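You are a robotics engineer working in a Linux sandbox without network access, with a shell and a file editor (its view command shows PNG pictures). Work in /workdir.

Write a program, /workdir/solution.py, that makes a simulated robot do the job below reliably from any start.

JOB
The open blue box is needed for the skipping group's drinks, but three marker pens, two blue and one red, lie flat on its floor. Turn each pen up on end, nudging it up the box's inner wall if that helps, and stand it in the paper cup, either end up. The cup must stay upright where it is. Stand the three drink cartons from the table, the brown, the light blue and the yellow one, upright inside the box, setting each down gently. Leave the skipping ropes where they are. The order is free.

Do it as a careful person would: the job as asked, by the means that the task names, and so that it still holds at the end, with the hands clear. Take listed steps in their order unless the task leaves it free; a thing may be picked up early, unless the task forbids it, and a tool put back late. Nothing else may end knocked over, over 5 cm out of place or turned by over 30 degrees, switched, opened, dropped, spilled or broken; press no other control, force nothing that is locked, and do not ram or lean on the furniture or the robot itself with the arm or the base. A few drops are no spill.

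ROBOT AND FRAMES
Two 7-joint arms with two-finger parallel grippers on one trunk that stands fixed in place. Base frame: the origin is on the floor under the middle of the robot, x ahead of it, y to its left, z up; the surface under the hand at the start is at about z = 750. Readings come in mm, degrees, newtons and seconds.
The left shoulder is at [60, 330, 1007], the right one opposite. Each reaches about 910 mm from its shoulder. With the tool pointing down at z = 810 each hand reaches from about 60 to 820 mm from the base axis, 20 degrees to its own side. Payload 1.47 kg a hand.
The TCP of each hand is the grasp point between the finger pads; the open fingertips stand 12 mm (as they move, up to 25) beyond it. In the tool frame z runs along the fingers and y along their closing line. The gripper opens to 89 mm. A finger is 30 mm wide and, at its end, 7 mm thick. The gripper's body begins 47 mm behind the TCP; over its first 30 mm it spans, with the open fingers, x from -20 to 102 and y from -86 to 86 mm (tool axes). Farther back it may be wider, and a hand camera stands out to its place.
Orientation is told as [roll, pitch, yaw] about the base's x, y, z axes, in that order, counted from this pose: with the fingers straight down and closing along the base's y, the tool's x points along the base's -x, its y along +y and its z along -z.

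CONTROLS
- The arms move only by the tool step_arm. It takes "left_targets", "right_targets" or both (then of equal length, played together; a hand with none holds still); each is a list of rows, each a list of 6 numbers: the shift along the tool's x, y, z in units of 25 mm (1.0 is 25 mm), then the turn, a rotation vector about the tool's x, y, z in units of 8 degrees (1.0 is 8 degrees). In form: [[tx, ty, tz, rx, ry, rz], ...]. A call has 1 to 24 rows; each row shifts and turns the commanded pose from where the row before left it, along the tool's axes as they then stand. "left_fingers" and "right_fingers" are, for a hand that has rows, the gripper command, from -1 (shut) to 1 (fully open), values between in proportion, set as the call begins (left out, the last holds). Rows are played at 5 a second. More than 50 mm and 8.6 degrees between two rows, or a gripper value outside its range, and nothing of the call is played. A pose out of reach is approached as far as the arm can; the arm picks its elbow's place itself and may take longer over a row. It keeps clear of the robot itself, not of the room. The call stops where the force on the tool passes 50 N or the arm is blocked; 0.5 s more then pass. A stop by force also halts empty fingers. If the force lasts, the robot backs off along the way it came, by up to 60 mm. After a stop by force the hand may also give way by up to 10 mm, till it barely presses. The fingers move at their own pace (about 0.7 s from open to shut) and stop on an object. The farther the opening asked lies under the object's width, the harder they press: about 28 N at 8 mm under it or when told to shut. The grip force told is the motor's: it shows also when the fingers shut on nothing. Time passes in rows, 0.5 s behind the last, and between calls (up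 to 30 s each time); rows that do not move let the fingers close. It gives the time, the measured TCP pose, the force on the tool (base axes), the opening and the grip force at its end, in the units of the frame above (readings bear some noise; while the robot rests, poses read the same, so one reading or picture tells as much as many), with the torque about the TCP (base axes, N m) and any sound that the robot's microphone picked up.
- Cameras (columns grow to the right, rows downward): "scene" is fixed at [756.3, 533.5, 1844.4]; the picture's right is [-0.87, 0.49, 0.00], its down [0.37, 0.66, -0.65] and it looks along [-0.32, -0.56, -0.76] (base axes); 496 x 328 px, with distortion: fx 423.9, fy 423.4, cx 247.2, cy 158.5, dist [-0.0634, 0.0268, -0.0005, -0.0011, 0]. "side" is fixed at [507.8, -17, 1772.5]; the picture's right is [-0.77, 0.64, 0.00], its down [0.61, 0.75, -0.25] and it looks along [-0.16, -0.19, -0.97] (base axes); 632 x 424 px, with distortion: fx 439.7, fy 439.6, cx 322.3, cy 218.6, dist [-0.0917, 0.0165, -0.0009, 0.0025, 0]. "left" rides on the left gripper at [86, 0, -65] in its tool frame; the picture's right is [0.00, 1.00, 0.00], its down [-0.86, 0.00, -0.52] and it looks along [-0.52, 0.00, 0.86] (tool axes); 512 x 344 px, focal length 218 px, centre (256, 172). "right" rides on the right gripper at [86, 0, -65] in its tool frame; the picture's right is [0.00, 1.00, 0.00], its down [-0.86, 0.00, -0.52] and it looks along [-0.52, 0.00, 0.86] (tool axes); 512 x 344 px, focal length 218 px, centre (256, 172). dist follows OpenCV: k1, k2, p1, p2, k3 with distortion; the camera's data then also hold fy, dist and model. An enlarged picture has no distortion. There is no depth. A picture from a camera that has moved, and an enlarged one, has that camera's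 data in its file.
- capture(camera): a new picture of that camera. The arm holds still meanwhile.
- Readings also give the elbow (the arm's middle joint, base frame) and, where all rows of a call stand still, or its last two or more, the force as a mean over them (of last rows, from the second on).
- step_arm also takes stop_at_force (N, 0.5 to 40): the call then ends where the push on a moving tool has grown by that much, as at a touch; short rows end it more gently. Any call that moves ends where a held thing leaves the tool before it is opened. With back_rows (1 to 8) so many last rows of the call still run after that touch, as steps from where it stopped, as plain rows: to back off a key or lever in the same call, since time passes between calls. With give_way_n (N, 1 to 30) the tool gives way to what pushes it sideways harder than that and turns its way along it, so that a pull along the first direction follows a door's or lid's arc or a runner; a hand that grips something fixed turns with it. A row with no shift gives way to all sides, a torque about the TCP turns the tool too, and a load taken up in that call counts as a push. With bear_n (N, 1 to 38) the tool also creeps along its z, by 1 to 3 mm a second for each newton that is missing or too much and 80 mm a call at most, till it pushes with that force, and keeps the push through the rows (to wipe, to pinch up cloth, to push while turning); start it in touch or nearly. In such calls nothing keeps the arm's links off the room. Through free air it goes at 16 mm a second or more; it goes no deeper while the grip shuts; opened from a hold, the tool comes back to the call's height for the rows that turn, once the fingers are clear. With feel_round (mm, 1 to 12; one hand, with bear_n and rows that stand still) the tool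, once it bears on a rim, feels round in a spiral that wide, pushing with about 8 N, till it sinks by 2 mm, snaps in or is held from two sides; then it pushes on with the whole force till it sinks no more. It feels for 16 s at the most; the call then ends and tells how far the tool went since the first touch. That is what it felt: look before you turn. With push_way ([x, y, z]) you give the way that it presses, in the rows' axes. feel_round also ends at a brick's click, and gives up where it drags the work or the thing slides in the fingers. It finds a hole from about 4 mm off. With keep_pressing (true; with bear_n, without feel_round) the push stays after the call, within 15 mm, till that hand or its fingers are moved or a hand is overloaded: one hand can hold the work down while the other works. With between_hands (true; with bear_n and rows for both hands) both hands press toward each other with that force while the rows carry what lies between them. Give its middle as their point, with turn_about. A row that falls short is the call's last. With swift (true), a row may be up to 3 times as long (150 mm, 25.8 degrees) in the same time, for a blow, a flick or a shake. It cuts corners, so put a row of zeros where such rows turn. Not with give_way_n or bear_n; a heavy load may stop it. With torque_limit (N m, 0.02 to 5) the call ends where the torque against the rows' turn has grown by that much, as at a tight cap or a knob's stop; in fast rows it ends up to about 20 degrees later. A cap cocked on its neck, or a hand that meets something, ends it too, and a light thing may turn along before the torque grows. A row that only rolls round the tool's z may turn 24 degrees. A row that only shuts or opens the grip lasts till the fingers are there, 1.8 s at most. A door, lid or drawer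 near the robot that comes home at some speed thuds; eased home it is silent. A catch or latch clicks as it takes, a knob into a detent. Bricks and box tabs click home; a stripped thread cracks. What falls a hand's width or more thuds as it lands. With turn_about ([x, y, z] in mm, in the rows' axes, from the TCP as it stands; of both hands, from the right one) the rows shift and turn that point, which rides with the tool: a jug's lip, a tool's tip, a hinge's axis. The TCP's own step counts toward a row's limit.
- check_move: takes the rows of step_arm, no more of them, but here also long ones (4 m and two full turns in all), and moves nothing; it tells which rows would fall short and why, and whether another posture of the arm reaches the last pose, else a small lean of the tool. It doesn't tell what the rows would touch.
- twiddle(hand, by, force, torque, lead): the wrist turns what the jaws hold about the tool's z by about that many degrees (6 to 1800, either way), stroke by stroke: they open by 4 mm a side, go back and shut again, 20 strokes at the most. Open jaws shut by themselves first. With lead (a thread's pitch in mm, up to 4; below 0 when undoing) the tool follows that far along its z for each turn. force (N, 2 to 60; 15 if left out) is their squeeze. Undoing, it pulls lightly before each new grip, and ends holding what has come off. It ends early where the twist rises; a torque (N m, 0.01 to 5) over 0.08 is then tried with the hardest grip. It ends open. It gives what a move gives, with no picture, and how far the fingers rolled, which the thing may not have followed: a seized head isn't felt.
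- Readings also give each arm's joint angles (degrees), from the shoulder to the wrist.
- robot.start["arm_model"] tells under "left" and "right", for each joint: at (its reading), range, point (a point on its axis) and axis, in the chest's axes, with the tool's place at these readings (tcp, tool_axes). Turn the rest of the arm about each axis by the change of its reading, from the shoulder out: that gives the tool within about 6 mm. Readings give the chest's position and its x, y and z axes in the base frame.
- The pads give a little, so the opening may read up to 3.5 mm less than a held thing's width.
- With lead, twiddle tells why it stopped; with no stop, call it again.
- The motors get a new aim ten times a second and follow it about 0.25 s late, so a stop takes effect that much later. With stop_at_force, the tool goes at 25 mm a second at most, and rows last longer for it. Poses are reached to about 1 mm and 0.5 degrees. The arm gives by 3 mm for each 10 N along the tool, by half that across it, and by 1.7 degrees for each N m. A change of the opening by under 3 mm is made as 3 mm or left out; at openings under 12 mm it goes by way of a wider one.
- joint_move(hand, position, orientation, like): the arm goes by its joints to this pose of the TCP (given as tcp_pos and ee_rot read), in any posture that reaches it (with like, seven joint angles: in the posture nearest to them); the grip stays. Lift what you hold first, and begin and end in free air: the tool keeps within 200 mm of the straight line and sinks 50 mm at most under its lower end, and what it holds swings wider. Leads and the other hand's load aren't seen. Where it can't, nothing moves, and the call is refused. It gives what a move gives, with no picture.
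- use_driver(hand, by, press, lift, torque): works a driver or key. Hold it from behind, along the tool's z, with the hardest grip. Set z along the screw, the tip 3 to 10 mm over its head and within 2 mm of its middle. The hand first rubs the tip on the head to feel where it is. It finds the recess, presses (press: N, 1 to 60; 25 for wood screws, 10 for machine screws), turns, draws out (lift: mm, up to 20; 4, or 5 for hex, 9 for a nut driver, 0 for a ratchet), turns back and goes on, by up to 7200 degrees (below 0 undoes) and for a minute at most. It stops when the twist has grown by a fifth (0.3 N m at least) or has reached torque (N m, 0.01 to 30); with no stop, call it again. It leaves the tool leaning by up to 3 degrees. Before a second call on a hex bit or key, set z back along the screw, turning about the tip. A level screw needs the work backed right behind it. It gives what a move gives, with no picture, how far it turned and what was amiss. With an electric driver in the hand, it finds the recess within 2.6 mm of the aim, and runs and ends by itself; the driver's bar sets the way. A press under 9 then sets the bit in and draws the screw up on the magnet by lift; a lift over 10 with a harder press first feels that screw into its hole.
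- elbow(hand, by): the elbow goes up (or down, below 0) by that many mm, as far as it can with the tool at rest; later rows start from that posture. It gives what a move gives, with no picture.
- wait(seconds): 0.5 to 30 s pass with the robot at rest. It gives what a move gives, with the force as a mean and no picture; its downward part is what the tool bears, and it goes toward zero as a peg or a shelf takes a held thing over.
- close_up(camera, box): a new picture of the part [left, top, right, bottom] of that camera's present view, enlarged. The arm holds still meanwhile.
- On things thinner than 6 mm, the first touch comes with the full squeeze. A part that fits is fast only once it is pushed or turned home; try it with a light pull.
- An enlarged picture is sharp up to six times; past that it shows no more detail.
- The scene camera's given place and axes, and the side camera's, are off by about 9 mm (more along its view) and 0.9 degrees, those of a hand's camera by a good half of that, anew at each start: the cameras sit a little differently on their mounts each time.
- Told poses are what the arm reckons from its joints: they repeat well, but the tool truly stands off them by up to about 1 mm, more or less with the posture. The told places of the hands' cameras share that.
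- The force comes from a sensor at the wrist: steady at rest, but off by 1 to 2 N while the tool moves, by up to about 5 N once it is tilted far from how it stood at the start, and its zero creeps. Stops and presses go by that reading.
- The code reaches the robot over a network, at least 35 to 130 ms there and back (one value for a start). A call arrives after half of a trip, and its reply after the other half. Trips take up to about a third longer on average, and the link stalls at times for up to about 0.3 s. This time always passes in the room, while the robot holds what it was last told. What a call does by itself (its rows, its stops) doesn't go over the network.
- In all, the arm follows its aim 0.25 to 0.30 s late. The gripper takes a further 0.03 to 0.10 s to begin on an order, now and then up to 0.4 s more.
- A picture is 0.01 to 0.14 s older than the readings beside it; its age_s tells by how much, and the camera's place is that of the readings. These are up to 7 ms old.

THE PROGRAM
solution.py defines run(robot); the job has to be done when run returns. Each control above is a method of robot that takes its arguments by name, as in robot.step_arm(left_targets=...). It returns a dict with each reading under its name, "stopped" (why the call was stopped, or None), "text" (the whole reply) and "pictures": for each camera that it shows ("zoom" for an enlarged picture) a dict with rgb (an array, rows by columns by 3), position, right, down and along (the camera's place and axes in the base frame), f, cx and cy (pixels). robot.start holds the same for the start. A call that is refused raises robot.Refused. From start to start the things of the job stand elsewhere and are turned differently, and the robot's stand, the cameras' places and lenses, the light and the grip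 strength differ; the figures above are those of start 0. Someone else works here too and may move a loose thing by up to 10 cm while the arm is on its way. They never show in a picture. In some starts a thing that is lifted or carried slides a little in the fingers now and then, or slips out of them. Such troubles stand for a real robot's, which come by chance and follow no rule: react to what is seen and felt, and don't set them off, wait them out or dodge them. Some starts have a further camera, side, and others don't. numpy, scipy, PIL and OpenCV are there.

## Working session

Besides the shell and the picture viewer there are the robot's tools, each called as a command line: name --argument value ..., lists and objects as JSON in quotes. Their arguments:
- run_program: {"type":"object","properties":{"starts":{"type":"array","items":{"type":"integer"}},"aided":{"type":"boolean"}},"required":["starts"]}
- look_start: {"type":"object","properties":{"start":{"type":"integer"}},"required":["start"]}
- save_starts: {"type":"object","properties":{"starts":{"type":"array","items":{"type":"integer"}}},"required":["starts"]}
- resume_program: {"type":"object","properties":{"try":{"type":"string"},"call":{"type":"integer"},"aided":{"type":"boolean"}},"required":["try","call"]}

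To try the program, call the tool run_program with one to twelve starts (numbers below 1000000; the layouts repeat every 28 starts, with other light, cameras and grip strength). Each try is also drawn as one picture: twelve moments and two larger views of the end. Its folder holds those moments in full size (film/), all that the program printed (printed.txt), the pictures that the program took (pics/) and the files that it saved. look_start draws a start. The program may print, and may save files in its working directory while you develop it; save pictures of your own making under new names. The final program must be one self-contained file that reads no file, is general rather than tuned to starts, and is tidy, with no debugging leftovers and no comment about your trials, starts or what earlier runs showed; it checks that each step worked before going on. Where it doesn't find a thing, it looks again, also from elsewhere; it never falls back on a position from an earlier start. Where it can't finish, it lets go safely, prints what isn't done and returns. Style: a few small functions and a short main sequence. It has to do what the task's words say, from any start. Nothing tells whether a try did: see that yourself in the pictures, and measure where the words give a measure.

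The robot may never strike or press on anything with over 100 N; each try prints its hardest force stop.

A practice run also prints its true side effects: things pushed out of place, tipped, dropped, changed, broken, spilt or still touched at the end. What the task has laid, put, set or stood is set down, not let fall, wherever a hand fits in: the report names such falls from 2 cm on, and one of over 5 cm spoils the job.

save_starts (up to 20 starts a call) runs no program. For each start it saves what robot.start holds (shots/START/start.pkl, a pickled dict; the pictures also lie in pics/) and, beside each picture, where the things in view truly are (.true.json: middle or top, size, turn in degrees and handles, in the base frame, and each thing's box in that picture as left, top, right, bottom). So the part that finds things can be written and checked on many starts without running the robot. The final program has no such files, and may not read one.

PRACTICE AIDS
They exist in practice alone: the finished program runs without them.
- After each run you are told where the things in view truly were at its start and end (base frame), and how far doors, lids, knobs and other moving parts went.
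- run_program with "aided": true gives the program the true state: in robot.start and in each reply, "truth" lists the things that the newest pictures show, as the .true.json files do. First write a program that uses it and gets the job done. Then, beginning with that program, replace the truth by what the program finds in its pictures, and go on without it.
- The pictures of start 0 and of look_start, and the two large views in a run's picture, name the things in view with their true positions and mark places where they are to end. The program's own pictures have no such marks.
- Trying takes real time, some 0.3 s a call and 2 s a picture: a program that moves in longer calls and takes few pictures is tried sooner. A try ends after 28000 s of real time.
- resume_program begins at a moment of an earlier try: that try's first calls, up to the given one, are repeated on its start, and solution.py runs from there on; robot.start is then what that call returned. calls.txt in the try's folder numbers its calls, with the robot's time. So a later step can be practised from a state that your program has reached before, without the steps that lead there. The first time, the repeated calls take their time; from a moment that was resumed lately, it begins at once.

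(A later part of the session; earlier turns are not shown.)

```bash
cd /workdir && sed -n 1,420p main.py
```

```text
"""Stand the marker pens from the blue box in the paper cup, then stand the drink cartons in the box.

The hand cameras are calibrated on the rim of the box, and things are found by fitting their edges and
colours to the pictures. One hand lifts a lying thing, the other takes it by its end and stands it up.
Lengths are in mm, angles in degrees, and places in the base frame unless said otherwise.
"""
from collections import namedtuple
from itertools import product

import cv2
import numpy as np
from scipy.spatial.transform import Rotation

X, Y, Z = np.eye(3)
DOWN = np.diag([-1.0, 1.0, -1.0])       # tool axes at zero roll, pitch and yaw
CAMERA, CAMERA_TILT = np.array([86.0, 0, -65]), 31
TABLE, BOX_FLOOR, CUP_FLOOR, RIM = 750, 753, 756, 888
WORKSPACE = np.array([520.0, 0, TABLE]), (230, 700, 180)       # its middle, and the reach from there in x, y and yaw
COUNT = 3                               # of pens, and of cartons


# ------------------------------------------------------------------ geometry

def turn(vector):
    """Rotation matrices of rotation vectors."""
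    return Rotation.from_rotvec(vector, degrees=True).as_matrix()


def swing(a, b):
    """The shortest rotation vector that takes direction a to direction b."""
    normal = np.cross(a, b)
    size = max(np.linalg.norm(normal), 1e-9)
    return normal / size * np.degrees(np.arctan2(size, a @ b))


def down(yaw):
    return turn(Z * yaw) @ DOWN


def heading(yaw):
    return turn(Z * yaw)[:, 0]


def bearing(vector):
    return np.degrees(np.arctan2(vector[1], vector[0]))


def nearest(angle, wanted, period=360):
    return wanted + (angle - wanted + period / 2) % period - period / 2


def grid(*values):
    return np.stack(np.meshgrid(*values, indexing="ij"), -1).reshape(-1, len(values)).astype(float)


def level(point, height):
    return np.array([point[0], point[1], height], float)


def apart(a, b):
    """Horizontal distance."""
    return np.linalg.norm((a - b)[..., :2], axis=-1)


def ramp(value, zero, one):
    return np.clip((value - zero) / (one - zero), 0, 1)


# ------------------------------------------------------------------ what the things look like
# A sample is (point, direction across the edge, normal of its face) in the thing's own axes.
# The x axis of a pen runs to its cap, that of a carton to its top. Sizes are half lengths.

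Shape = namedtuple("Shape", "size edges layer paint period step least")
Thing = namedtuple("Thing", "shape at axes score")


def line(start, end, across, count):
    return [(point, across, Z) for point in np.linspace(start, end, 2 * count + 1)[1::2]]


def outline(x, y, z, long, short):
    return [sample for side in (1, -1) for sample in line([-x, side * y, z], [x, side * y, z], Y, long)
            + line([side * x, -y, z], [side * x, y, z], X, short)]


def ring(radius, z, count):
    return [(heading(yaw) * radius + Z * z, heading(yaw), Z) for yaw in np.arange(count) * 360 / count]


def arc(x, radius, normal):
    return [([x, 0.35 * side * radius, 0.94 * radius], X, normal) for side in (1, -1)]


def spots(xs, ys, z):
    return [(point, X, Z) for point in grid(xs, ys, [z])]


def faces(samples, *turns):
    return [sample for vector in turns for sample in np.array(samples) @ turn(vector).T]


WIDE, NARROW, TOP = (X * 0, X * 180), (X * 90, X * -90), Y * 90
BOX = Shape(np.array([128, 89, 68.5]), outline(119, 89, 68, 8, 7), "blue",
            {"blue": spots([-110, 110], [-60, 0, 60], 68) + spots([-60, 60], [-80, 80], 68)}, 180, 8, 0.35)
CUP = Shape(np.array([45, 45, 56]), ring(44.5, 56, 24), "colour", {"grey": ring(37, 56, 8)}, 0, 4, 0.45)
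CAP = Shape(np.array([15, 15, 135]), ring(8, 0, 12), "colour", {"cap": ring(4, 0, 5)}, 0, 2, 0.47)
PEN = Shape(np.array([67.5, 9, 9]),
            [sample for side in (1, -1) for sample in line([-58, 8.7 * side, 0], [16, 8.7 * side, 0], Y, 6)
             + line([22, 9 * side, 0], [62, 9 * side, 0], Y, 3) + arc(67.5 * side, 7.3, [-0.5 * side, 0, 0.87])
             + arc(67.5 * side, -7.3, X * side)] + 2 * (arc(-60, 8.7, Z) + arc(18, 8.7, Z)), "colour",
            {"barrel": spots([-54, -40, -4, 12], [0], 8), "cap": spots([27, 42, 57], [0], 8)}, 360, 4, 0.5)
CARTON = Shape(np.array([52.5, 25, 17.5]),
               faces(outline(52.5, 25, 17.5, 4, 2), *WIDE) + faces(outline(52.5, 17.5, 25, 4, 2), *NARROW)
               + faces(outline(17.5, 25, 52.5, 4, 4) + line([-3, -25, 52.5], [-3, 25, 52.5], X, 4), TOP), "colour",
               {"white": faces(spots([3, 12], [-17, 0, 17], 52.5), TOP) + faces(spots([-40], [-15, 15], 17.5), *WIDE),
                "carton": faces(spots([-10], [-17, 0, 17], 52.5), TOP) + faces(spots([-3, 27], [-15, 15], 17.5), *WIDE)
                + faces(spots([-22, 48], [0], 25), *NARROW)}, 360, 5, 0.5)
FLAT, STANDING, FALLEN = [np.eye(3)], [turn(Y * -90)], [turn(X * roll) for roll in (0, 90, 180, 270)]
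LEANING = [turn(Y * -slope) @ rest for slope in (72, 54, 36, 18) for rest in FALLEN[:2]]


def hand_points(opening):
    """Points on the skin of the gripper and its camera, in the tool's axes."""
    y, tip = opening / 2, fingertip(opening)
    link = np.arccos((y - 9) / 55) - np.radians(27)
    knuckle_y, knuckle_z = 35 + 55.5 * np.cos(link), -91 + 55.5 * np.sin(link)
    sections = [[(-15, 15, y, tip), (-15, 15, y + 7, tip), (-15, 15, y + 7, tip - 11)],
                [(-9, 9, y + 13, tip - 11), (-15, 15, y + 17, tip - 44), (-7, 7, knuckle_y, knuckle_z), (-7, 7, 45, -92)],
                [(-18, 22, 46, -47), (-20, 24, 52, -56), (-26, 30, 52, -100), (-28, 28, 52, -170)],
                [(-24, 28, 20, -47), (-39, 39, 20, -150), (-39, 39, 20, -260)],
                [(-56, -30, 20, -83), (-56, -30, 20, -119)], [(76, 99, 16, -58), (70, 111, 16, -85), (85, 92, 16, -102)]]
    return np.array([(x, side * y, z) for section in sections for a, b in zip(section, section[1:])
                     for *xs, y, z in np.linspace(a, b, 5) for x in xs for side in (1, -1)])


def fingertip(opening):
    """How far the fingertips stand beyond the TCP."""
    return np.sqrt(55 ** 2 - (opening / 2 - 9) ** 2) - 30


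def clearance(points, thing):
    """Distance of each point from a thing, below zero within it. The box is hollow and tapers."""
    local = (points - thing.at) @ thing.axes
    outside = (abs(local) - thing.shape.size).max(-1)
    if thing.shape is not BOX:
        return outside
    corner = abs(local[..., :2]) - [90.5, 60.5] - 0.126 * local[..., 2:]
    return np.maximum(outside, 12 - np.linalg.norm(np.maximum(corner, 0), axis=-1) - np.minimum(corner.max(-1), 0))


def within(thing, other):
    return (abs((thing.at - other.at) @ other.axes) < other.shape.size + 3).all()


def width(thing, direction):
    return 2 * abs(direction @ thing.axes) @ thing.shape.size


def standing(thing):
    return thing.axes[2, 0] > 0.97


def lying(thing):
    return abs(thing.axes[2, 0]) < 0.2


# ------------------------------------------------------------------ seeing

def white_balance(pictures):
    """Colour gains of a camera, taken from the pale green table top."""
    rgb = np.vstack([picture["rgb"].reshape(-1, 3) for picture in pictures]) + 8.0
    red, blue = np.log(rgb[:, [0, 2]] / rgb[:, 1:2]).T
    table = (abs(red + 0.2) < 0.25) & (abs(blue + 0.25) < 0.3) & (red + blue < -0.2) & (rgb[:, 1] > 80)
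    return np.exp([-0.105 - np.median(red[table]), 0, -0.175 - np.median(blue[table])])


def materials(rgb):
    """Layers that tell how well each pixel suits a material, and one for the colour steps at edges."""
    r, g, b = cv2.split(cv2.GaussianBlur(np.float32(rgb), (0, 0), 0.6))
    red, blue, light = np.log(r / g), np.log(b / g), np.log(g)
    grey = ramp(np.hypot(red, blue), 0.15, 0.08)
    yellow = ramp(blue, -0.5, -0.8) * ramp(abs(red - 0.08), 0.3, 0.2)
    brown = ramp(np.hypot(red - 0.38, blue + 0.13), 0.27, 0.17) * ramp(light, 3.1, 3.5)
    pale_blue = ramp(np.hypot(red + 0.3, blue - 0.33), 0.3, 0.18) * ramp(light, 3.8, 4.2)
    return {"colour": cv2.merge([0.5 * g, r - g, b - g]) / (15 + 0.15 * cv2.blur(g, (9, 9))[..., None]),
            "blue": 2 * ramp(blue - red, 0.1, 0.6), "grey": grey, "carton": yellow + brown + pale_blue,
            "white": ramp(np.hypot(red, blue - 0.03), 0.19, 0.11) * ramp(light, 3.8, 4.3),
            "barrel": ramp(np.hypot(red + 0.07, blue - 0.13), 0.3, 0.2) * ramp(light, 3.3, 3.7),
            "cap": np.maximum(ramp(red, 0.3, 0.45), ramp(blue - red, 0.3, 0.48)) * ramp(light, 2.8, 3.2)}


class View:
    """A picture of a hand camera, against which shapes are tried."""

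    def __init__(self, picture, gains, mount):
        self.at = np.array(picture["position"], float)
        self.axes = np.column_stack([picture[axis] for axis in ("right", "down", "along")])
        self.at, self.axes = self.shifted(mount)
        self.focal, self.centre = picture["f"], np.float32([picture["cx"], picture["cy"]])
        self.layers = materials((picture["rgb"] + 8.0) * gains)

    def shifted(self, mount):
        """The camera's place and axes with a mounting error: three shifts and three turns in its own axes."""
        return self.at + mount[..., :3] @ self.axes.T, self.axes @ turn(mount[..., 3:6])

    def read(self, layer, points):
        """A layer's values at points in the camera's axes, NaN outside the picture."""
        pixels = np.float32(points[..., :2] * (self.focal / np.maximum(points[..., 2:], 1)) + self.centre)
        return cv2.remap(self.layers[layer], pixels, None, cv2.INTER_LINEAR, borderValue=(np.nan,) * 3)

    def match(self, shape, at, axes, slack=None, mount=np.zeros(6)):
        """How well, from 0 to 1, a shape fits at each pose: by its paint and, given a slack, by its edges."""
        eye, eye_axes = self.shifted(mount)
        if shape is PEN:                # being round, it shows every camera its broad side
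            across = np.cross(eye - at, axes[..., 0])
            across /= np.linalg.norm(across, axis=1, keepdims=True)
            axes = np.stack([axes[..., 0], across, np.cross(axes[..., 0], across)], -1)
        at, axes = np.float32((at - eye)[:, None] @ eye_axes), np.float32(np.swapaxes(axes, 1, 2) @ eye_axes)

        def placed(samples):
            point, across, normal = np.float32(samples).swapaxes(0, 1)
            point = at + point @ axes
            ray = point / np.linalg.norm(point, axis=2, keepdims=True)
            return point, across, ray, ramp(-(normal @ axes * ray).sum(2), 0.15, 0.8) + 1e-6

        score = 1
        for layer, samples in shape.paint.items():
            point, _, _, facing = placed(samples)
            fit = (np.nan_to_num(self.read(layer, point)).clip(0, 1) * facing).sum(1)
            score = score * ((fit + 0.1) / (facing.sum(1) + 0.2)) ** (0.5 / len(shape.paint))
        if slack is None:
            return score
        point, across, ray, facing = placed(shape.edges)
        gap = np.cross(ray, np.cross(across @ axes, ray))
        gap *= np.maximum(point[..., 2:] / 170, slack) / (np.linalg.norm(gap, axis=2, keepdims=True) + 1e-6)
        step = np.atleast_3d(np.nan_to_num(self.read(shape.layer, point + gap) - self.read(shape.layer, point - gap)))
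        return score * np.average(np.tanh(np.linalg.norm(step, axis=2)), 1, facing)

    def sees(self, points):
        return np.isfinite(self.read("grey", ((points - self.at) @ self.axes)[:, None]))[:, 0]


def climb(score, start, spread, rounds=12, count=160):
    """Maximise score(candidates, slack) with a cloud of candidates that closes in on its best members."""
    rng = np.random.default_rng(0)
    best, cloud = np.array(start, float), np.diag(np.square(spread))
    for share in np.linspace(1, 0, rounds):
        candidates = rng.multivariate_normal(best, cloud, count)
        elite = candidates[np.argsort(-score(candidates, spread[0] * share ** 2))[:count // 8]]
        cloud = 0.3 * cloud + 0.7 * (elite - best).T @ (elite - best) / len(elite)
        best = elite.mean(0)
    return best, score(best[None], 0)[0]


def candidates(shape, views, rest, floor, near, reach, count):
    """The best fits of a shape that rests on a floor in a given way, within reach of a point."""
    height = floor + abs(rest[2]) @ shape.size

    def score(places, slack=None):
        scores = np.zeros((len(views), len(places)))
        for first in range(0, len(places), 20000):
            part = places[first:first + 20000]
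            at, axes = part * [1, 1, 0] + Z * height, turn(part[:, 2:] * Z) @ rest
            for row, view in zip(scores, views):
                seen = np.flatnonzero(view.sees(at))
                if len(seen):
                    row[first + seen] = view.match(shape, at[seen], axes[seen], slack)
        return np.sort(scores, 0)[-2:].mean(0)

    steps = shape.step * np.array([1, 1, 80 / (abs(rest[:2]) @ shape.size).max()])
    spans = np.minimum(reach, [np.inf, np.inf, shape.period / 2])
    places = level(near, 0) + grid(*map(np.arange, -spans, spans + 0.1, steps))
    places = places[np.argsort(-score(places))[:6000]]
    places = places[np.argsort(-score(places, 0.6 * shape.step))]
    while count and len(places):
        best, value = climb(score, places[0], 0.6 * steps)
        yield Thing(shape, level(best, height), turn(Z * best[2]) @ rest, value)
        alike = (apart(places, places[0]) < 3 * shape.step) & (abs(nearest(places[:, 2] - places[0, 2], 0)) < 60)
        places, count = places[~alike], count - 1


def distinct(fits):
    """Fits, best first, without those that take up the place of a better one."""
    things = []
    for fit in sorted(fits, key=lambda fit: -fit.score):
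        if not any(within(fit, thing) or within(thing, fit) for thing in things):
            things.append(fit)
    return things


def find(shape, views, near, reach, rests=FLAT, floor=TABLE, most=1, doubt=1.0):
    """The things of a shape that the pictures show around a point, best first."""
    fits = [fit for rest in rests for fit in candidates(shape, views, rest, floor, near, reach, 2 * most + 1)]
    return distinct(fit for fit in fits if fit.score > doubt * shape.least)[:most]


def refit(thing, view):
    """A known thing as a new picture shows it, up to 12 cm off, or None. Where it was, a poorer fit will do."""
    shape, floor = thing.shape, thing.at[2] - width(thing, Z) / 2
    found = find(shape, [view], thing.at, (120, 120, 70), [thing.axes], floor, COUNT if shape.period == 360 else 1, 0.6)
    found = [fit for fit in found if fit.score > shape.least or apart(fit.at, thing.at) < 8]
    return min(found, key=lambda fit: apart(fit.at, thing.at), default=None)


def right_way_round(carton, views):
    """Of the four ways in which a carton can fill its place, the one whose paint suits the pictures best."""
    ways = carton.axes @ turn(180 * np.array([0 * Z, X, Y, Z]))
    votes = sum(view.match(CARTON, np.tile(carton.at, (4, 1)), ways) ** 4 for view in views)
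    return carton._replace(axes=ways[votes.argmax()])


def polish(thing, view, frame, spread):
    """Shift and tilt a thing till it fits a picture best. The likely spread is told in the axes of a frame."""
    def posed(q):
        return thing.at + q[..., :3] @ frame.T, turn(q[..., 3:] @ frame.T) @ thing.axes

    def score(q, slack):
        return view.match(thing.shape, *posed(q), slack) / (1 + 0.01 * np.square(q / spread).sum(1))

    best, value = climb(score, np.zeros(6), spread, 24, 400)
    return Thing(thing.shape, *posed(best), value)


def mounting_error(views, box):
    """The error in a hand camera's mounting under which its pictures agree on the rim of the box."""
    def fit(shape, start, spread):
        def score(q, slack):
            at, axes = box.at + q[:, 6:] * [1, 1, 0], turn(q[:, 8:] * Z) @ box.axes
            return np.mean([view.match(shape, at, axes, 1.5 * slack, q[:, :6]) for view in views], 0)
        return climb(score, start, spread, 30, 400)

    rough, _ = fit(BOX, np.zeros(9), [8, 8, 16, 0.5, 0.5, 0.5, 14, 14, 2])
    fine, score = fit(BOX._replace(layer="colour"), rough, [1, 1, 1.3, 0.08, 0.08, 0.08, 1, 1, 0.2])
    return fine[:6], score


# ------------------------------------------------------------------ the arms

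class Retry(Exception):
    """A step did not work: look again and start the item anew."""


def check(passed, problem):
    if not passed:
        raise Retry(problem)


class Arm:
    """One arm with its gripper and hand camera. A pose is (place of the TCP, axes of the tool)."""

    def __init__(self, robot, side, readings):
        self.robot, self.side, self.readings = robot, side, readings
        self.sign = 1 if side == "left" else -1
        self.shoulder = np.array(readings["chest position"]) + [60, 330 * self.sign, 0]
        self.gains, self.mount = np.ones(3), np.zeros(6)
        self.load = None                # the held thing, in the tool's axes

    @property
    def pose(self):
        angles = Rotation.from_euler("xyz", self.readings[self.side + "_ee_rot"], degrees=True)
        return np.array(self.readings[self.side + "_tcp_pos"]), angles.as_matrix() @ DOWN

    @property
    def opening(self):
        return self.readings[self.side + "_opening"]

    def angles(self, axes):
        """The tool's lean, as a rotation vector, and its yaw within the wrist's range."""
        lean = swing(-Z, axes[:, 2])
        return np.append(lean, nearest(bearing(turn(-lean) @ -axes[:, 0]), 160 * self.sign))

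    def strain(self, at, axes):
        """About how many mm a pose lies beyond the arm's reach or the wrist's range, below zero within."""
        x, y, z = (at - self.shoulder) @ axes
        return max(np.hypot(np.hypot(x, y) - 76, z - 247) - 645, abs(self.angles(axes)[3] - 160 * self.sign) - 150)

    def eased(self, at, axes, pivot):
        """A pose leaned about a pivot, if need be, till the arm reaches it."""
        outward = np.cross(pivot - self.shoulder, Z)
        leans = turn(np.arange(0, 26)[:, None] * outward / np.linalg.norm(outward))
        poses = [(pivot + lean @ (at - pivot), lean @ axes) for lean in leans]
        return next((pose for pose in poses if self.strain(*pose) < 0), poses[-1])

    def call(self, control, **arguments):
        """Work a control and note its readings. Tells whether it ran to its end."""
        self.readings.update(control(**arguments))
        if self.load and not self.holds():
            self.load = None
            raise Retry("it slipped out")
        return not self.readings["stopped"]

    def step(self, rows, opening=None, **options):
        if opening is not None:
            options[self.side + "_fingers"] = float(np.clip(opening / 44.4 - 1, -1, 1))
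        return self.call(self.robot.step_arm, **{self.side + "_targets": rows}, **options)

    def move(self, *poses, pace=40, **options):
        """Go through poses in straight lines, by pace mm a row. Tells whether the last one was reached."""
        (at, axes), rows = self.pose, []
        for goal, goal_axes in poses:
            first, last = self.angles(axes), self.angles(goal_axes)
            count = int(max(np.linalg.norm(goal - at) / pace, np.linalg.norm(last - first) / min(pace / 2, 7.5))) + 1
            for angles in np.linspace(first, last, count + 1)[1:]:
                turned = turn(angles[:3]) @ down(angles[3])
                spin = Rotation.from_matrix(axes.T @ turned).as_rotvec(degrees=True)
                rows.append(np.append((goal - at) @ axes / count / 25, spin / 8).tolist())
                axes = turned
            at = goal
        played = all(self.step(rows[i:i + 24], **options) for i in range(0, len(rows), 24))
        return played and np.linalg.norm(self.pose[0] - at) < 5 and np.abs(self.pose[1] - axes).max() < 0.05

    def grip(self, opening):
        self.step([[0] * 6], opening)

    def rise(self, height=1000):
        at, axes = self.pose
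        if at[2] < height - 5:
            self.move(self.eased(level(at, height), axes, level(at, height - 100)), pace=30)

    def travel(self, at, axes):
```

```bash
cd /workdir && sed -n 420,760p main.py
```

```text
    def travel(self, at, axes):
        """Go by the joints, above all things, to a pose and into a posture that suits the work."""
        self.rise(1040 if self.load else 1000)
        angles = Rotation.from_matrix(axes @ DOWN).as_euler("xyz", degrees=True)
        try:
            self.call(self.robot.joint_move, hand=self.side, position=at.tolist(), orientation=angles.tolist(),
                      like=[45, -37, -43, 110, -25, 98, -85])
        except self.robot.Refused:
            self.move((at, axes))

    def park(self):
        """Go out of the other arm's way."""
        self.travel(np.array([400, 470 * self.sign, 1130]), down(90 * self.sign))

    def picture(self, eye=None, yaw=90, tilt=CAMERA_TILT):
        """A picture from where the hand is, or from a point above the table."""
        if eye is not None:
            axes = down(yaw * self.sign) @ turn(Y * tilt)
            self.move(self.eased(eye - axes @ CAMERA, axes, eye), opening=None if self.load else 89)
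        return self.robot.capture(camera=self.side)["pictures"][self.side]

    def look(self, *where):
        return View(self.picture(*where), self.gains, self.mount)

    def holds(self):
        return self.load is not None and self.opening > 1.4 * self.load.shape.size.min()

    def take(self, thing):
        """Shut the fingers on a thing, which centres it and squares it up between them."""
        at, axes = self.pose
        self.grip(0)
        side = thing.axes[:, 1 if self.opening > 43 else 2] @ axes
        squared = turn(swing(side, np.copysign(Y, side[1]))) @ axes.T @ thing.axes
        self.load = thing._replace(at=(thing.at - at) @ axes * [1, 0, 1], axes=squared)
        if not self.holds():
            self.release()
            raise Retry("the fingers missed it")

    def release(self, spare=14):
        self.load = None
        self.grip(self.opening + spare)

    def measure(self):
        """Look how the held thing sits in the fingers now, and return it in the base frame."""
        check(self.holds(), "it slipped out")
        (at, axes), load = self.pose, self.load
        seen = polish(load._replace(at=at + axes @ load.at, axes=axes @ load.axes), self.look(), axes,
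                      [4, 1, 8, 1.5, 3, 1.5])
        check(seen.score > 0.3, "it does not sit in the fingers as it should")
        self.load = seen._replace(at=(seen.at - at) @ axes, axes=axes.T @ seen.axes)
        return seen

    def pose_for(self, centre, direction, axes):
        """The pose, close to the given axes, that puts the held thing's middle at a point and its length
        along a direction."""
        length = axes @ self.load.axes[:, 0]
        axes = turn(swing(length * np.sign(length @ direction), direction)) @ axes
        return centre - axes @ self.load.at, axes


# ------------------------------------------------------------------ knowing where things are

class Scene:
    """The two arms, the things as last seen, and what has been set down where."""

    def __init__(self, robot):
        self.robot, readings = robot, dict(robot.start)
        self.arms = [Arm(robot, side, readings) for side in ("left", "right")]
        self.box, self.cup, self.cartons, self.pens, self.surveys = None, None, [], [], 0
        self.pens_stood = []            # bearings, from the cup's middle, at which pens were stood in it
        self.pens_seen = []             # and at which pens were last seen there
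        self.slots = []                 # places along the box of the cartons stood in it
        self.tried = []                 # points at which the fingers went for a lying thing in vain

    def arm_for(self, thing):
        """The arm on that side of the box on which a thing is."""
        return self.arms[int(thing.at[1] < self.box.at[1])]

    def other(self, arm):
        return self.arms[arm is self.arms[0]]

    def holder(self):
        return next((arm for arm in self.arms if arm.holds()), None)

    def inside(self, thing):
        return (abs((thing.at - self.box.at) @ self.box.axes)[:2] < [100, 70]).all()

    def floor(self, thing):
        return BOX_FLOOR if self.inside(thing) else TABLE

    def obstacles(self, target):
        cup = [self.cup._replace(at=self.cup.at + 30 * Z)] if self.cup else []
        return [self.box] + cup + [thing for thing in self.cartons + self.pens if not within(thing, target)]


def survey(scene):
    """Pictures of the whole work area, from other points each time."""
    views, shift = [], (0, 40, 130, -50)[scene.surveys % 4]
    scene.surveys += 1
    for arm in scene.arms:
        pictures = [arm.picture(np.array([x + shift, y * arm.sign, 1230.0]))
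                    for x, y in ((420, 680), (490, 530), (420, 380), (500, 220), (450, 60))]
        arm.park()
        arm.gains = white_balance(pictures)
        views += [View(picture, arm.gains, arm.mount) for picture in pictures]
    boxes = find(BOX, views, *WORKSPACE, doubt=0.6)
    check(boxes, "the box is not to be seen")
    scene.box = boxes[0]
    return views


def calibrate(scene):
    """Measure how each hand camera sits on its mount."""
    survey(scene)
    for arm in scene.arms:
        views = [View(arm.picture(level(scene.box.at + [x, y * arm.sign, 0], z), yaw, tilt), arm.gains, np.zeros(6))
                 for x, y, z, yaw, tilt in ((0, 0, 1200, 90, 31), (-30, 30, 1090, 60, 31), (0, -50, 1100, 90, 5),
                                            (0, 20, 1150, 130, 31), (-40, 0, 1100, 200, 31))]
        arm.park()
        arm.mount, score = mounting_error(views, scene.box)
        check(score > 0.7, "the pictures of the box do not agree")


def take_stock(scene):
    """Survey the table for the cup and the cartons. Returns the pictures."""
    views = survey(scene)
    scene.cup = next(iter(find(CUP, views, *WORKSPACE)), scene.cup)
    cartons = find(CARTON, views, *WORKSPACE, STANDING, most=COUNT, doubt=1.3)
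    if len(cartons) < COUNT:
        cartons = distinct(find(CARTON, views, *WORKSPACE, STANDING + FALLEN, most=COUNT, doubt=1.16)
                           + find(CARTON, views, scene.box.at, (170, 200, 180), LEANING, doubt=1.2))[:COUNT]
        cartons = [right_way_round(carton, views) if lying(carton) else carton for carton in cartons]
    scene.cartons = [carton._replace(at=carton.at + (scene.floor(carton) - TABLE) * Z) for carton in cartons]
    return views


def look_again(arm, thing):
    """Look down on a thing that may have been moved. Returns it as it is now, and the picture."""
    beside = np.array([np.copysign(80, 470 - thing.at[0]), 60, 0]) * bool(arm.load)
    for shift in ([0, 0, 0], [0, 30, 20], [50, 60, 0], [-50, -40, 40]):
        view = arm.look(level(thing.at, 1150) + (beside + shift) * [1, arm.sign, 1])
        seen = refit(thing, view)
        if seen and apart(seen.at, thing.at) < 15:
            return seen, view
        thing = seen or thing
    raise Retry("a thing is no longer where it was")


def still_there(arm, thing):
    """A thing as seen from just above it, provided that nobody has moved it meanwhile."""
    view = arm.look()
    seen = refit(thing, view)
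    if not seen or apart(seen.at, thing.at) > 8:
        seen = polish(seen if seen and apart(seen.at, thing.at) < 28 else thing, view, np.eye(3), [5, 5, 8, 7, 7, 3])
    alike = (seen.axes * thing.axes).sum(0)
    check(seen.score > 0.6 * seen.shape.least and apart(seen.at, thing.at) < 20, "it has been moved")
    check(min(alike[0], abs(alike[1])) > 0.94, "it has been turned")
    return seen


def look_in_cup(scene, arm):
    """See where the cup is, and on which sides of it pens stand."""
    check(scene.cup, "the cup is not to be seen")
    scene.cup, view = look_again(arm, scene.cup)
    caps = find(CAP, [view], scene.cup.at, (48, 48, 0), most=min(len(scene.pens_stood), COUNT))
    scene.pens_seen = [bearing(cap.at - scene.cup.at) for cap in caps if apart(cap.at, scene.cup.at) < 55]


def look_in_box(scene, arm):
    """See where the box is, and which cartons stand in it."""
    outside = [carton for carton in scene.cartons if not scene.inside(carton)]
    scene.box, view = look_again(arm, scene.box)
    seen = find(CARTON, [view], scene.box.at, (85, 85, 180), STANDING, BOX_FLOOR, COUNT)
    scene.cartons = outside + [carton for carton in seen if scene.inside(carton)]


# ------------------------------------------------------------------ taking things

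def hand_clearance(pose, opening, obstacles):
    points = pose[0] + hand_points(opening) @ pose[1].T
    return min(clearance(points, obstacle).min() for obstacle in obstacles)


def overlap(thing):
    """How far the fingers reach over the end of a thing that they hold upright."""
    return 22 if thing.shape is PEN else 31


def end_grip(thing, head, span):
    """Where the TCP goes to take a thing by one end."""
    return thing.at + head * (thing.shape.size[0] - overlap(thing) + fingertip(span))


class LyingGrasp:
    """A way to take a lying thing crosswise with one end left free. In the box the hand leans to pinch it and
    carries it from the wall to the middle, where there is room to stand upright and take it properly."""

    def __init__(self, scene, arm, thing, end, shift, pitch):
        self.head, self.pitch, self.choice = end * thing.axes[:, 0], pitch, (end, shift, pitch)
        self.point, self.across = point, across = thing.at - shift * self.head, np.cross(Z, self.head)
        self.offset = np.clip((point - scene.box.at) @ across, -54, 54) * scene.inside(thing)
        aside, self.span = self.offset * across, width(thing, across)
        self.height = width(thing, Z)
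        top = thing.at[2] + self.height / 2
        depth = max(top - 24, scene.floor(thing) + 1)
        self.enter = [self.pose(point - aside, 0 * aside, 9, height) for height in (RIM + 17, RIM - 40, top + 28)]
        self.above = self.pose(point, aside, 9, top + 6)
        self.straddle = self.pose(point, aside, 9, depth + 7 * ramp(abs(self.offset), 20, 0))
        self.pinch = at, axes = self.pose(point, 0.85 * aside, 2, depth - 3)
        leans = [(done, self.axes(aside * max(0.85 - done, 0))) for done in np.linspace(0, 1, 5)]
        self.carry = [(point - aside * done + (6 - 4 * done) * Z + lean @ ((at - point) @ axes), lean)
                      for done, lean in leans]
        self.upright = self.pose(point - aside, 0 * aside, 6, depth)
        self.room = min(hand_clearance(pose, self.span + spare, scene.obstacles(thing))
                        for pose, spare in ((self.enter[1], 9), (self.straddle, 9), (self.upright, 3)))
        strain = max(arm.strain(*pose) for pose in self.enter + [self.above, self.straddle])
        self.cost = (max(6 - self.room, 0) + max(strain, 0) + 0.3 * max(abs(self.offset) - 38, 0) + 0.1 * pitch
                     + 0.05 * abs(shift - 20) + (end < 0) + 3 * sum(apart(point, other) < 6 for other in scene.tried))

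    def axes(self, aside):
        """The hand leans so that its body stays amid the rim while the fingers are aside of the box's middle."""
        return turn(swing(-Z, aside - 84 * Z)) @ down(bearing(-self.head)) @ turn(Y * self.pitch)

    def pose(self, point, aside, spare, height):
        """The fingers round a point, with their lowest corner at a height."""
        axes = self.axes(aside)
        lowest = point[2] + (hand_points(self.span + spare) @ axes[2]).min()
        return point + axes[:, 2] * (height - lowest) / axes[2, 2], axes


def best_lying_grasp(scene, arm, thing):
    """The grasp with most room, of those that leave the other hand enough of the thing to take."""
    grasps = [LyingGrasp(scene, arm, thing, *choice)
              for choice in product((1, -1) if thing.shape is PEN else (1,), (0, 10, 20, 30), (0, 8, 16, 24))
              if thing.shape.size[0] - overlap(thing) + choice[1] + 1.3 * choice[2] >= 58]
    return min(grasps, key=lambda grasp: grasp.cost)


def free_side(scene, pen):
    """How much room a pen has on its freer side, and the direction to that side."""
    ways = [side * np.cross(Z, pen.axes[:, 0]) for side in (1, -1)]
    return max(((min(clearance(pen.at + 22 * way, other) for other in scene.obstacles(pen)), way) for way in ways),
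               key=lambda side: side[0])


def roll_clear(arm, grasp, way):
    """With one fingertip, roll a pen away from what it lies against."""
    def pose(drawn, gap):
        axes = grasp.axes(0.8 * (grasp.offset * grasp.across + drawn * way))
        tip = [0, -10 * np.sign(way @ axes[:, 1]), fingertip(20) + gap]
        return grasp.point + (drawn - 3) * way + 9 * Z - axes @ tip, axes

    arm.move(grasp.above)
    arm.move(pose(0, 10), opening=20)
    arm.step([[0] * 6] * 10, bear_n=3)
    arm.move(pose(16, (pose(0, 0)[0] - arm.pose[0]) @ arm.pose[1][:, 2]), pace=2)
    arm.move(pose(16, 20))


def roomier_place(scene, arm, thing):
    """The place, its own or one that it can be slid to, at which a lying thing is best taken."""
    skin = grid([-1, -0.5, 0, 0.5, 1], [-1, 1], [-1, 1]) * thing.shape.size @ thing.axes.T

    def cost(at):
        swept = np.linspace(thing.at, at, 4)[1:, None] + skin
        jam = max([0] + [-clearance(swept, obstacle).min() for obstacle in scene.obstacles(thing)])
        return (best_lying_grasp(scene, arm, thing._replace(at=at)).cost + jam
                + 0.04 * apart(at, thing.at) + 0.03 * apart(at, WORKSPACE[0]))

    middle, steps = scene.box.at if scene.inside(thing) else thing.at, np.arange(-80, 81, 20)
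    places = level(middle, thing.at[2]) + grid(steps, steps, [0]) @ scene.box.axes.T
    return min([thing.at, *places], key=cost)


def slide(scene, arm, thing, goal):
    """Press the shut fingers on a lying thing, leaning clear of its neighbours, and slide it to a place."""
    shift, top = goal - thing.at, thing.at + width(thing, Z) / 2 * Z

    def pose(along, yaw, lean, towards):
        axes = turn(lean * heading(towards)) @ down(yaw)
        points = hand_points(0) @ axes.T
        return top + along * thing.axes[:, 0] - points[points[:, 2] < points[:, 2].min() + 1].mean(0), axes

    def cost(choice):
        at, axes = pose(*choice)
        way = at + np.array([0 * shift, shift])[:, None] - np.linspace(0, 130, 4)[:, None] * axes[:, 2]
        room = hand_clearance((way[..., None, :], axes), 0, scene.obstacles(thing))
        strain = max(arm.strain(point, axes) for point in way[:, -1])
        return max(10 - room, 0) + max(strain, 0) + 0.1 * choice[2] + 0.05 * abs(choice[0])

    bearings = bearing(along(scene.box)) + np.arange(0, 360, 45)
    at, axes = pose(*min(product((0, -25, 25), bearings, (0, 12, 24, 34), bearings), key=cost))
    back, press = -130 * axes[:, 2], {"bear_n": 6, "push_way": (-Z @ axes).tolist()}
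    check(arm.move((at + back, axes), opening=0), "the hand did not get there")
    try:
        arm.move((at - 10 * Z, axes), stop_at_force=3)
        check(abs(arm.pose[0][2] - at[2]) < 8, "the fingers did not land on it")
        arm.step([[0] * 6] * 5, **press)
        arm.move((arm.pose[0] + shift, axes), pace=6, **press)
    finally:
        arm.move((arm.pose[0] + back, axes), pace=30)
    arm.rise()


def get_round(arm, grasp):
    """Feel down till the fingers stand on both sides of a lying thing. Tells whether they do."""
    arm.move(grasp.above)
    arm.move(grasp.straddle, stop_at_force=6)
    arm.grip(grasp.span + 2)
    arm.move(grasp.pinch, pace=2, stop_at_force=3)
    return arm.pose[0][2] - grasp.pinch[0][2] < grasp.height / 3


def take_lying(scene, arm, thing):
    """Take a lying thing crosswise. Where it lies too close to something, move it clear first."""
    if best_lying_grasp(scene, arm, thing).room < 4 and not (thing.shape is PEN and scene.inside(thing)):
        goal = roomier_place(scene, arm, thing)
        if apart(goal, thing.at) > 4:
            slide(scene, arm, thing, goal)
            thing, _ = look_again(arm, thing._replace(at=goal))
    grasp = best_lying_grasp(scene, arm, thing)
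    scene.tried.append(grasp.point)
    check(arm.move(grasp.enter[0], opening=grasp.span + 9), "the hand did not get there")
    try:
        check(arm.move(grasp.enter[2], grasp.above, stop_at_force=12), "the way down is blocked")
        thing = still_there(arm, thing)
        grasp = LyingGrasp(scene, arm, thing, *grasp.choice)
        if abs(grasp.offset) > 53 or not get_round(arm, grasp):
            if thing.shape is PEN:
                roll_clear(arm, grasp, free_side(scene, thing)[1])
            raise Retry("there was no room for the fingers")
        arm.take(thing)
        if abs(grasp.offset) > 8:
            arm.move(*grasp.carry, pace=6)
            arm.release(7)
            arm.move(grasp.upright, stop_at_force=6)
            arm.take(thing._replace(at=thing.at - grasp.offset * grasp.across))
    finally:
        arm.move(grasp.enter[2], grasp.enter[0], pace=30)
    scene.tried.clear()
    arm.rise(950)
```

```bash
cd /workdir && sed -n 760,1030p main.py
```

```text
    arm.rise(950)


def take_standing(scene, arm, carton):
    """Take a carton that stands or leans by its top, in the way that leaves the fingers most room."""
    def way(carton, yaw, shift, spare):
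        own = nearest(bearing(carton.axes[:, 1]), yaw, 90)
        axes, head = down(own if abs(own - yaw) < 12 else yaw), carton.axes[:, 0]
        span = width(carton, axes[:, 1])
        tips = carton.at + head * head[2] * (carton.shape.size[0] - overlap(carton)) + shift * axes[:, 0]
        return (tips + fingertip(min(span, 60)) * Z, axes), min(span + spare, 89)

    def cost(choice):
        (at, axes), opening = way(carton, *choice)
        rooms = [hand_clearance((at + lift * Z, axes), opening, scene.obstacles(carton)) for lift in (0, 8, 16)]
        return (np.maximum(8 - np.array(rooms), 0).sum() + max(arm.strain(at, axes), 0) - 0.15 * opening
                + 0.7 * max(width(carton, axes[:, 1]) - 51, 0) + 0.4 * abs(choice[1])
                + 0.005 * abs(arm.angles(axes)[3] - 120 * arm.sign))

    yaws = [bearing(thing.axes[:, 1]) + quarter for thing in (carton, scene.box) for quarter in (0, 90, 180, 270)]
    choice = min(product(yaws, (0, 7, -7, 14, -14), (22, 14, 8)), key=cost)
    (at, axes), opening = way(carton, *choice)
    check(arm.move(arm.eased(level(at, 940), axes, at), opening=opening), "the hand did not get there")
    check(arm.move((at + 42 * Z, axes), stop_at_force=5), "the way down is blocked")
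    carton = still_there(arm, carton)
    (at, axes), _ = way(carton, *choice)
    arm.move((at + 42 * Z, axes))
    arm.move((at, axes), stop_at_force=4)
    check(arm.pose[0][2] - at[2] < 18, "the fingers landed on something")
    arm.take(carton)
    arm.rise(1015)
    if not standing(carton):
        put_down(scene, arm)
        raise Retry("it leaned and had to be set straight first")


def hand_over(scene, giver):
    """Over the box, pass a thing that one hand holds crosswise to the other, which takes it by its end."""
    taker, tilt = scene.other(giver), turn(X * -42 * giver.sign)
    head = tilt @ (-Y * giver.sign)
    giver.move(giver.pose_for(level(scene.box.at, 980), head, tilt @ down(90 * giver.sign)))
    axes, span = turn(swing(Z, head)) @ down(90 * taker.sign), giver.opening + 1
    at = end_grip(giver.measure(), head, span)
    ready = [(at + 70 * head + [0, 60 * taker.sign, 40], axes), (at + 45 * head, axes)]
    try:
        check(taker.move(*ready, opening=span + 22), "the other hand did not get there")
        thing = giver.measure()
        at = end_grip(thing, thing.axes[:, 0] * np.sign(thing.axes[:, 0] @ head), span)
        check(taker.move((at, axes), stop_at_force=5) and giver.holds(), "the other hand did not get round it")
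        taker.take(thing)
    except Retry:
        taker.release()
        taker.move(*ready[::-1])
        raise
    giver.release()
    at, axes = giver.pose
    giver.move((at - 60 * axes[:, 2], axes))
    giver.park()
    return taker


# ------------------------------------------------------------------ setting things down

def standing_pose(arm, foot, axis, yaw, lift=0):
    """The pose that stands the held thing on a point along an axis, or holds it that far above."""
    at, axes = arm.pose_for(foot + axis * arm.load.shape.size[0], axis, down(yaw))
    return arm.eased(at + lift * Z, axes, foot + lift * Z)


def set_down(arm, pose, force):
    """Lower the held thing to a pose till it is felt to stand, let go and withdraw."""
    (at, axes), start = pose, arm.pose
    try:
        arm.move((at - 10 * Z, axes), stop_at_force=force)
        check(arm.pose[0][2] - at[2] < 15, "it met something on the way down")
        arm.release()
    finally:
        arm.move(start, pace=25)


def stand_in_cup(scene, arm):
    """Stand the held pen in the cup, leaning on the part of the rim that is farthest from the other pens."""
    yaw = 90 * arm.sign
    arm.move((level(arm.pose[0], 1055), down(yaw)))
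    look_in_cup(scene, arm)
    cup, before, taken = scene.cup, len(scene.pens_seen), scene.pens_seen + scene.pens_stood
    side = max(yaw + np.arange(0, 360, 10), key=lambda a: min([115] + [abs(nearest(a - b, 0)) for b in taken]))
    foot, axis = level(cup.at, CUP_FLOOR) + 12 * heading(side), turn(heading(side + 90) * 8) @ Z
    arm.move(standing_pose(arm, foot + 6 * heading(side), axis, yaw, 160))
    arm.measure()
    check(arm.move(standing_pose(arm, foot + 6 * heading(side), axis, yaw, 140)), "the hand did not get there")
    set_down(arm, standing_pose(arm, foot, axis, yaw), 2)
    scene.pens_stood.append(side)
    look_in_cup(scene, arm)
    check(len(scene.pens_seen) > before, "the pen is not to be seen in the cup")
    arm.park()


def free_slot(scene, arm):
    """The free place along the box that is nearest to the arm."""
    def foot(slot):
        return level(scene.box.at + slot * along(scene.box), BOX_FLOOR + 10)

    others = [carton for carton in scene.cartons if scene.inside(carton)]
    free = [slot for slot in (-58, 0, 58) if slot not in scene.slots and all(clearance(foot(slot), other) > 24 for other in others)]
    check(free, "there is no room in the box")
    return min(free, key=lambda slot: apart(foot(slot), arm.shoulder))


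def along(box):
    """The direction of the box's length that points to the robot's left."""
    return box.axes[:, 0] * np.sign(box.axes[1, 0])


def stand_in_box(scene, arm):
    """Stand the held carton on a free place in the box."""
    slot = free_slot(scene, arm)
    foot, yaw = level(scene.box.at + slot * along(scene.box), BOX_FLOOR), bearing(along(scene.box) * arm.sign)
    if not arm.move(standing_pose(arm, foot, Z, yaw, 165), pace=30):
        arm.park()
        arm.travel(*standing_pose(arm, foot, Z, yaw, 190))
    arm.measure()
    check(arm.move(standing_pose(arm, foot, Z, yaw, 145)), "the hand did not get there")
    set_down(arm, standing_pose(arm, foot, Z, yaw), 3)
    scene.slots.append(slot)
    look_in_box(scene, arm)
    check(sum(stowed(scene, carton) for carton in scene.cartons) == len(scene.slots), "a carton does not stand right")
    arm.park()


def stowed(scene, carton):
    """Whether a carton stands in the box where one was set down."""
    return standing(carton) and any(apart(carton.at, scene.box.at + slot * along(scene.box)) < 15 for slot in scene.slots)


def put_down(scene, arm):
    """Give up what the hand holds: a pen goes back into the box, a carton on a free part of the table."""
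    def room(spot):
        pose = level(spot, 900), down(90 * arm.sign)
        return min([100] + [clearance(spot, other) for other in scene.obstacles(arm.load)]) - max(arm.strain(*pose), 0)

    at, way = scene.box.at + 20 * arm.sign * along(scene.box), along(scene.box)
    if arm.load.shape is CARTON:
        at = max((level(scene.box.at, 810) + y * Y for y in (220, -220, 270, -270, 320, -320)), key=room)
    axes = arm.pose_for(at, Z if lengthwise(arm.load) else way, down(bearing(way * arm.sign)))[1]
    arm.move(arm.eased(level(at, 1045), axes, at))
    arm.move((level(at, BOX_FLOOR + 20), axes), stop_at_force=3)
    arm.release()
    arm.rise()


def lengthwise(load):
    return abs(load.axes[2, 0]) > 0.55


# ------------------------------------------------------------------ the job

def fetch_pen(scene):
    """Take the next loose pen, and return the arm that holds it; None if no pen is left."""
    if len(scene.pens_seen) == COUNT:
        return None
    check(scene.cup, "the cup is not to be seen")
    giver = scene.other(scene.arm_for(scene.cup))
    scene.box, view = look_again(giver, scene.box)
    scene.pens = [pen for pen in find(PEN, [view], scene.box.at, (64, 64, 180), FLAT, BOX_FLOOR, COUNT) if scene.inside(pen)]
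    if scene.pens:
        take_lying(scene, giver, min(scene.pens, key=lambda pen: best_lying_grasp(scene, giver, pen).cost
                                     + 8 * (free_side(scene, pen)[0] < 0)))
        return giver
    giver.park()
    strays = find(PEN, take_stock(scene), *WORKSPACE, most=COUNT, doubt=1.32)
    strays = [pen for pen in strays if apart(pen.at, scene.cup.at) > 45]
    if not strays:
        return None
    arm = min(scene.arms, key=lambda arm: best_lying_grasp(scene, arm, strays[0]).cost + 3 * (arm is not giver))
    take_lying(scene, arm, look_again(arm, strays[0])[0])
    if arm is not giver:
        put_down(scene, arm)
        arm.park()
        return fetch_pen(scene)
    return arm


def fetch_carton(scene):
    """Take the next carton that is not yet in its place, and return the arm that holds it; None if none is left."""
    loose = [carton for carton in scene.cartons if not stowed(scene, carton)]
    if not loose:
        check(len(scene.slots) == COUNT, "a carton is not to be seen")
        return None
    scene.pens, carton = [], min(loose, key=lambda carton: apart(carton.at, scene.box.at))
    if lying(carton):
        arm = min(scene.arms, key=lambda arm: best_lying_grasp(scene, arm, carton).cost)
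    else:
        arm = scene.arm_for(carton)
    seen, _ = look_again(arm, carton)
    scene.cartons = [other for other in scene.cartons if other is not carton]
    (take_lying if lying(carton) else take_standing)(scene, arm, seen)
    return arm


def move_next(scene, fetch, stand):
    """Bring one more thing to its place. Tells whether there was one."""
    arm = scene.holder() or fetch(scene)
    if arm:
        stand(scene, arm if lengthwise(arm.load) else hand_over(scene, arm))
    return bool(arm)


def recover(scene, again):
    """After a step that failed: go on with what is still held, unless that failed again; else look at all anew."""
    if again and scene.holder():
        put_down(scene, scene.holder())
    for arm in sorted(scene.arms, key=Arm.holds):
        if not arm.holds():
            arm.release()
        arm.park()
    if scene.holder():
        scene.box, _ = look_again(scene.holder(), scene.box)
    else:
        take_stock(scene)
        scene.slots = [slot for slot in scene.slots if any(
            standing(c) and apart(c.at, scene.box.at + slot * along(scene.box)) < 15 for c in scene.cartons)]


def persist(scene, step, *arguments):
    """Repeat a step for as long as it finds something to do. Tells whether it came to its end."""
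    failures = in_a_row = 0
    while failures < 20 and in_a_row < 9:
        try:
            if in_a_row:
                recover(scene, in_a_row % 3 == 0)
            if not step(scene, *arguments):
                return True
            in_a_row = 0
        except (Retry, scene.robot.Refused) as problem:
            print("Trying again:", problem)
            failures, in_a_row = failures + 1, in_a_row + 1
    return False


def prepare(scene):
    for arm in scene.arms[::-1]:
        arm.park()
    calibrate(scene)
    take_stock(scene)


def inspect(scene):
    """Let go of what is still held, and have a last look into the cup and the box."""
    if scene.holder():
        put_down(scene, scene.holder())
    for look, thing in ((look_in_box, scene.box), (look_in_cup, scene.cup)):
        if thing:
            look(scene, scene.arm_for(thing))
            scene.arm_for(thing).park()


def run(robot):
    scene = Scene(robot)
    if persist(scene, prepare):
        if persist(scene, move_next, fetch_pen, stand_in_cup) or not (scene.pens or scene.holder()):
            persist(scene, move_next, fetch_carton, stand_in_box)
        persist(scene, inspect)
    pens, cartons = len(scene.pens_seen), sum(stowed(scene, carton) for carton in scene.cartons)
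    if min(pens, cartons) < COUNT:
        print(f"Not done: {COUNT - pens} pen(s) are not in the cup, {COUNT - cartons} carton(s) not in the box.")
```

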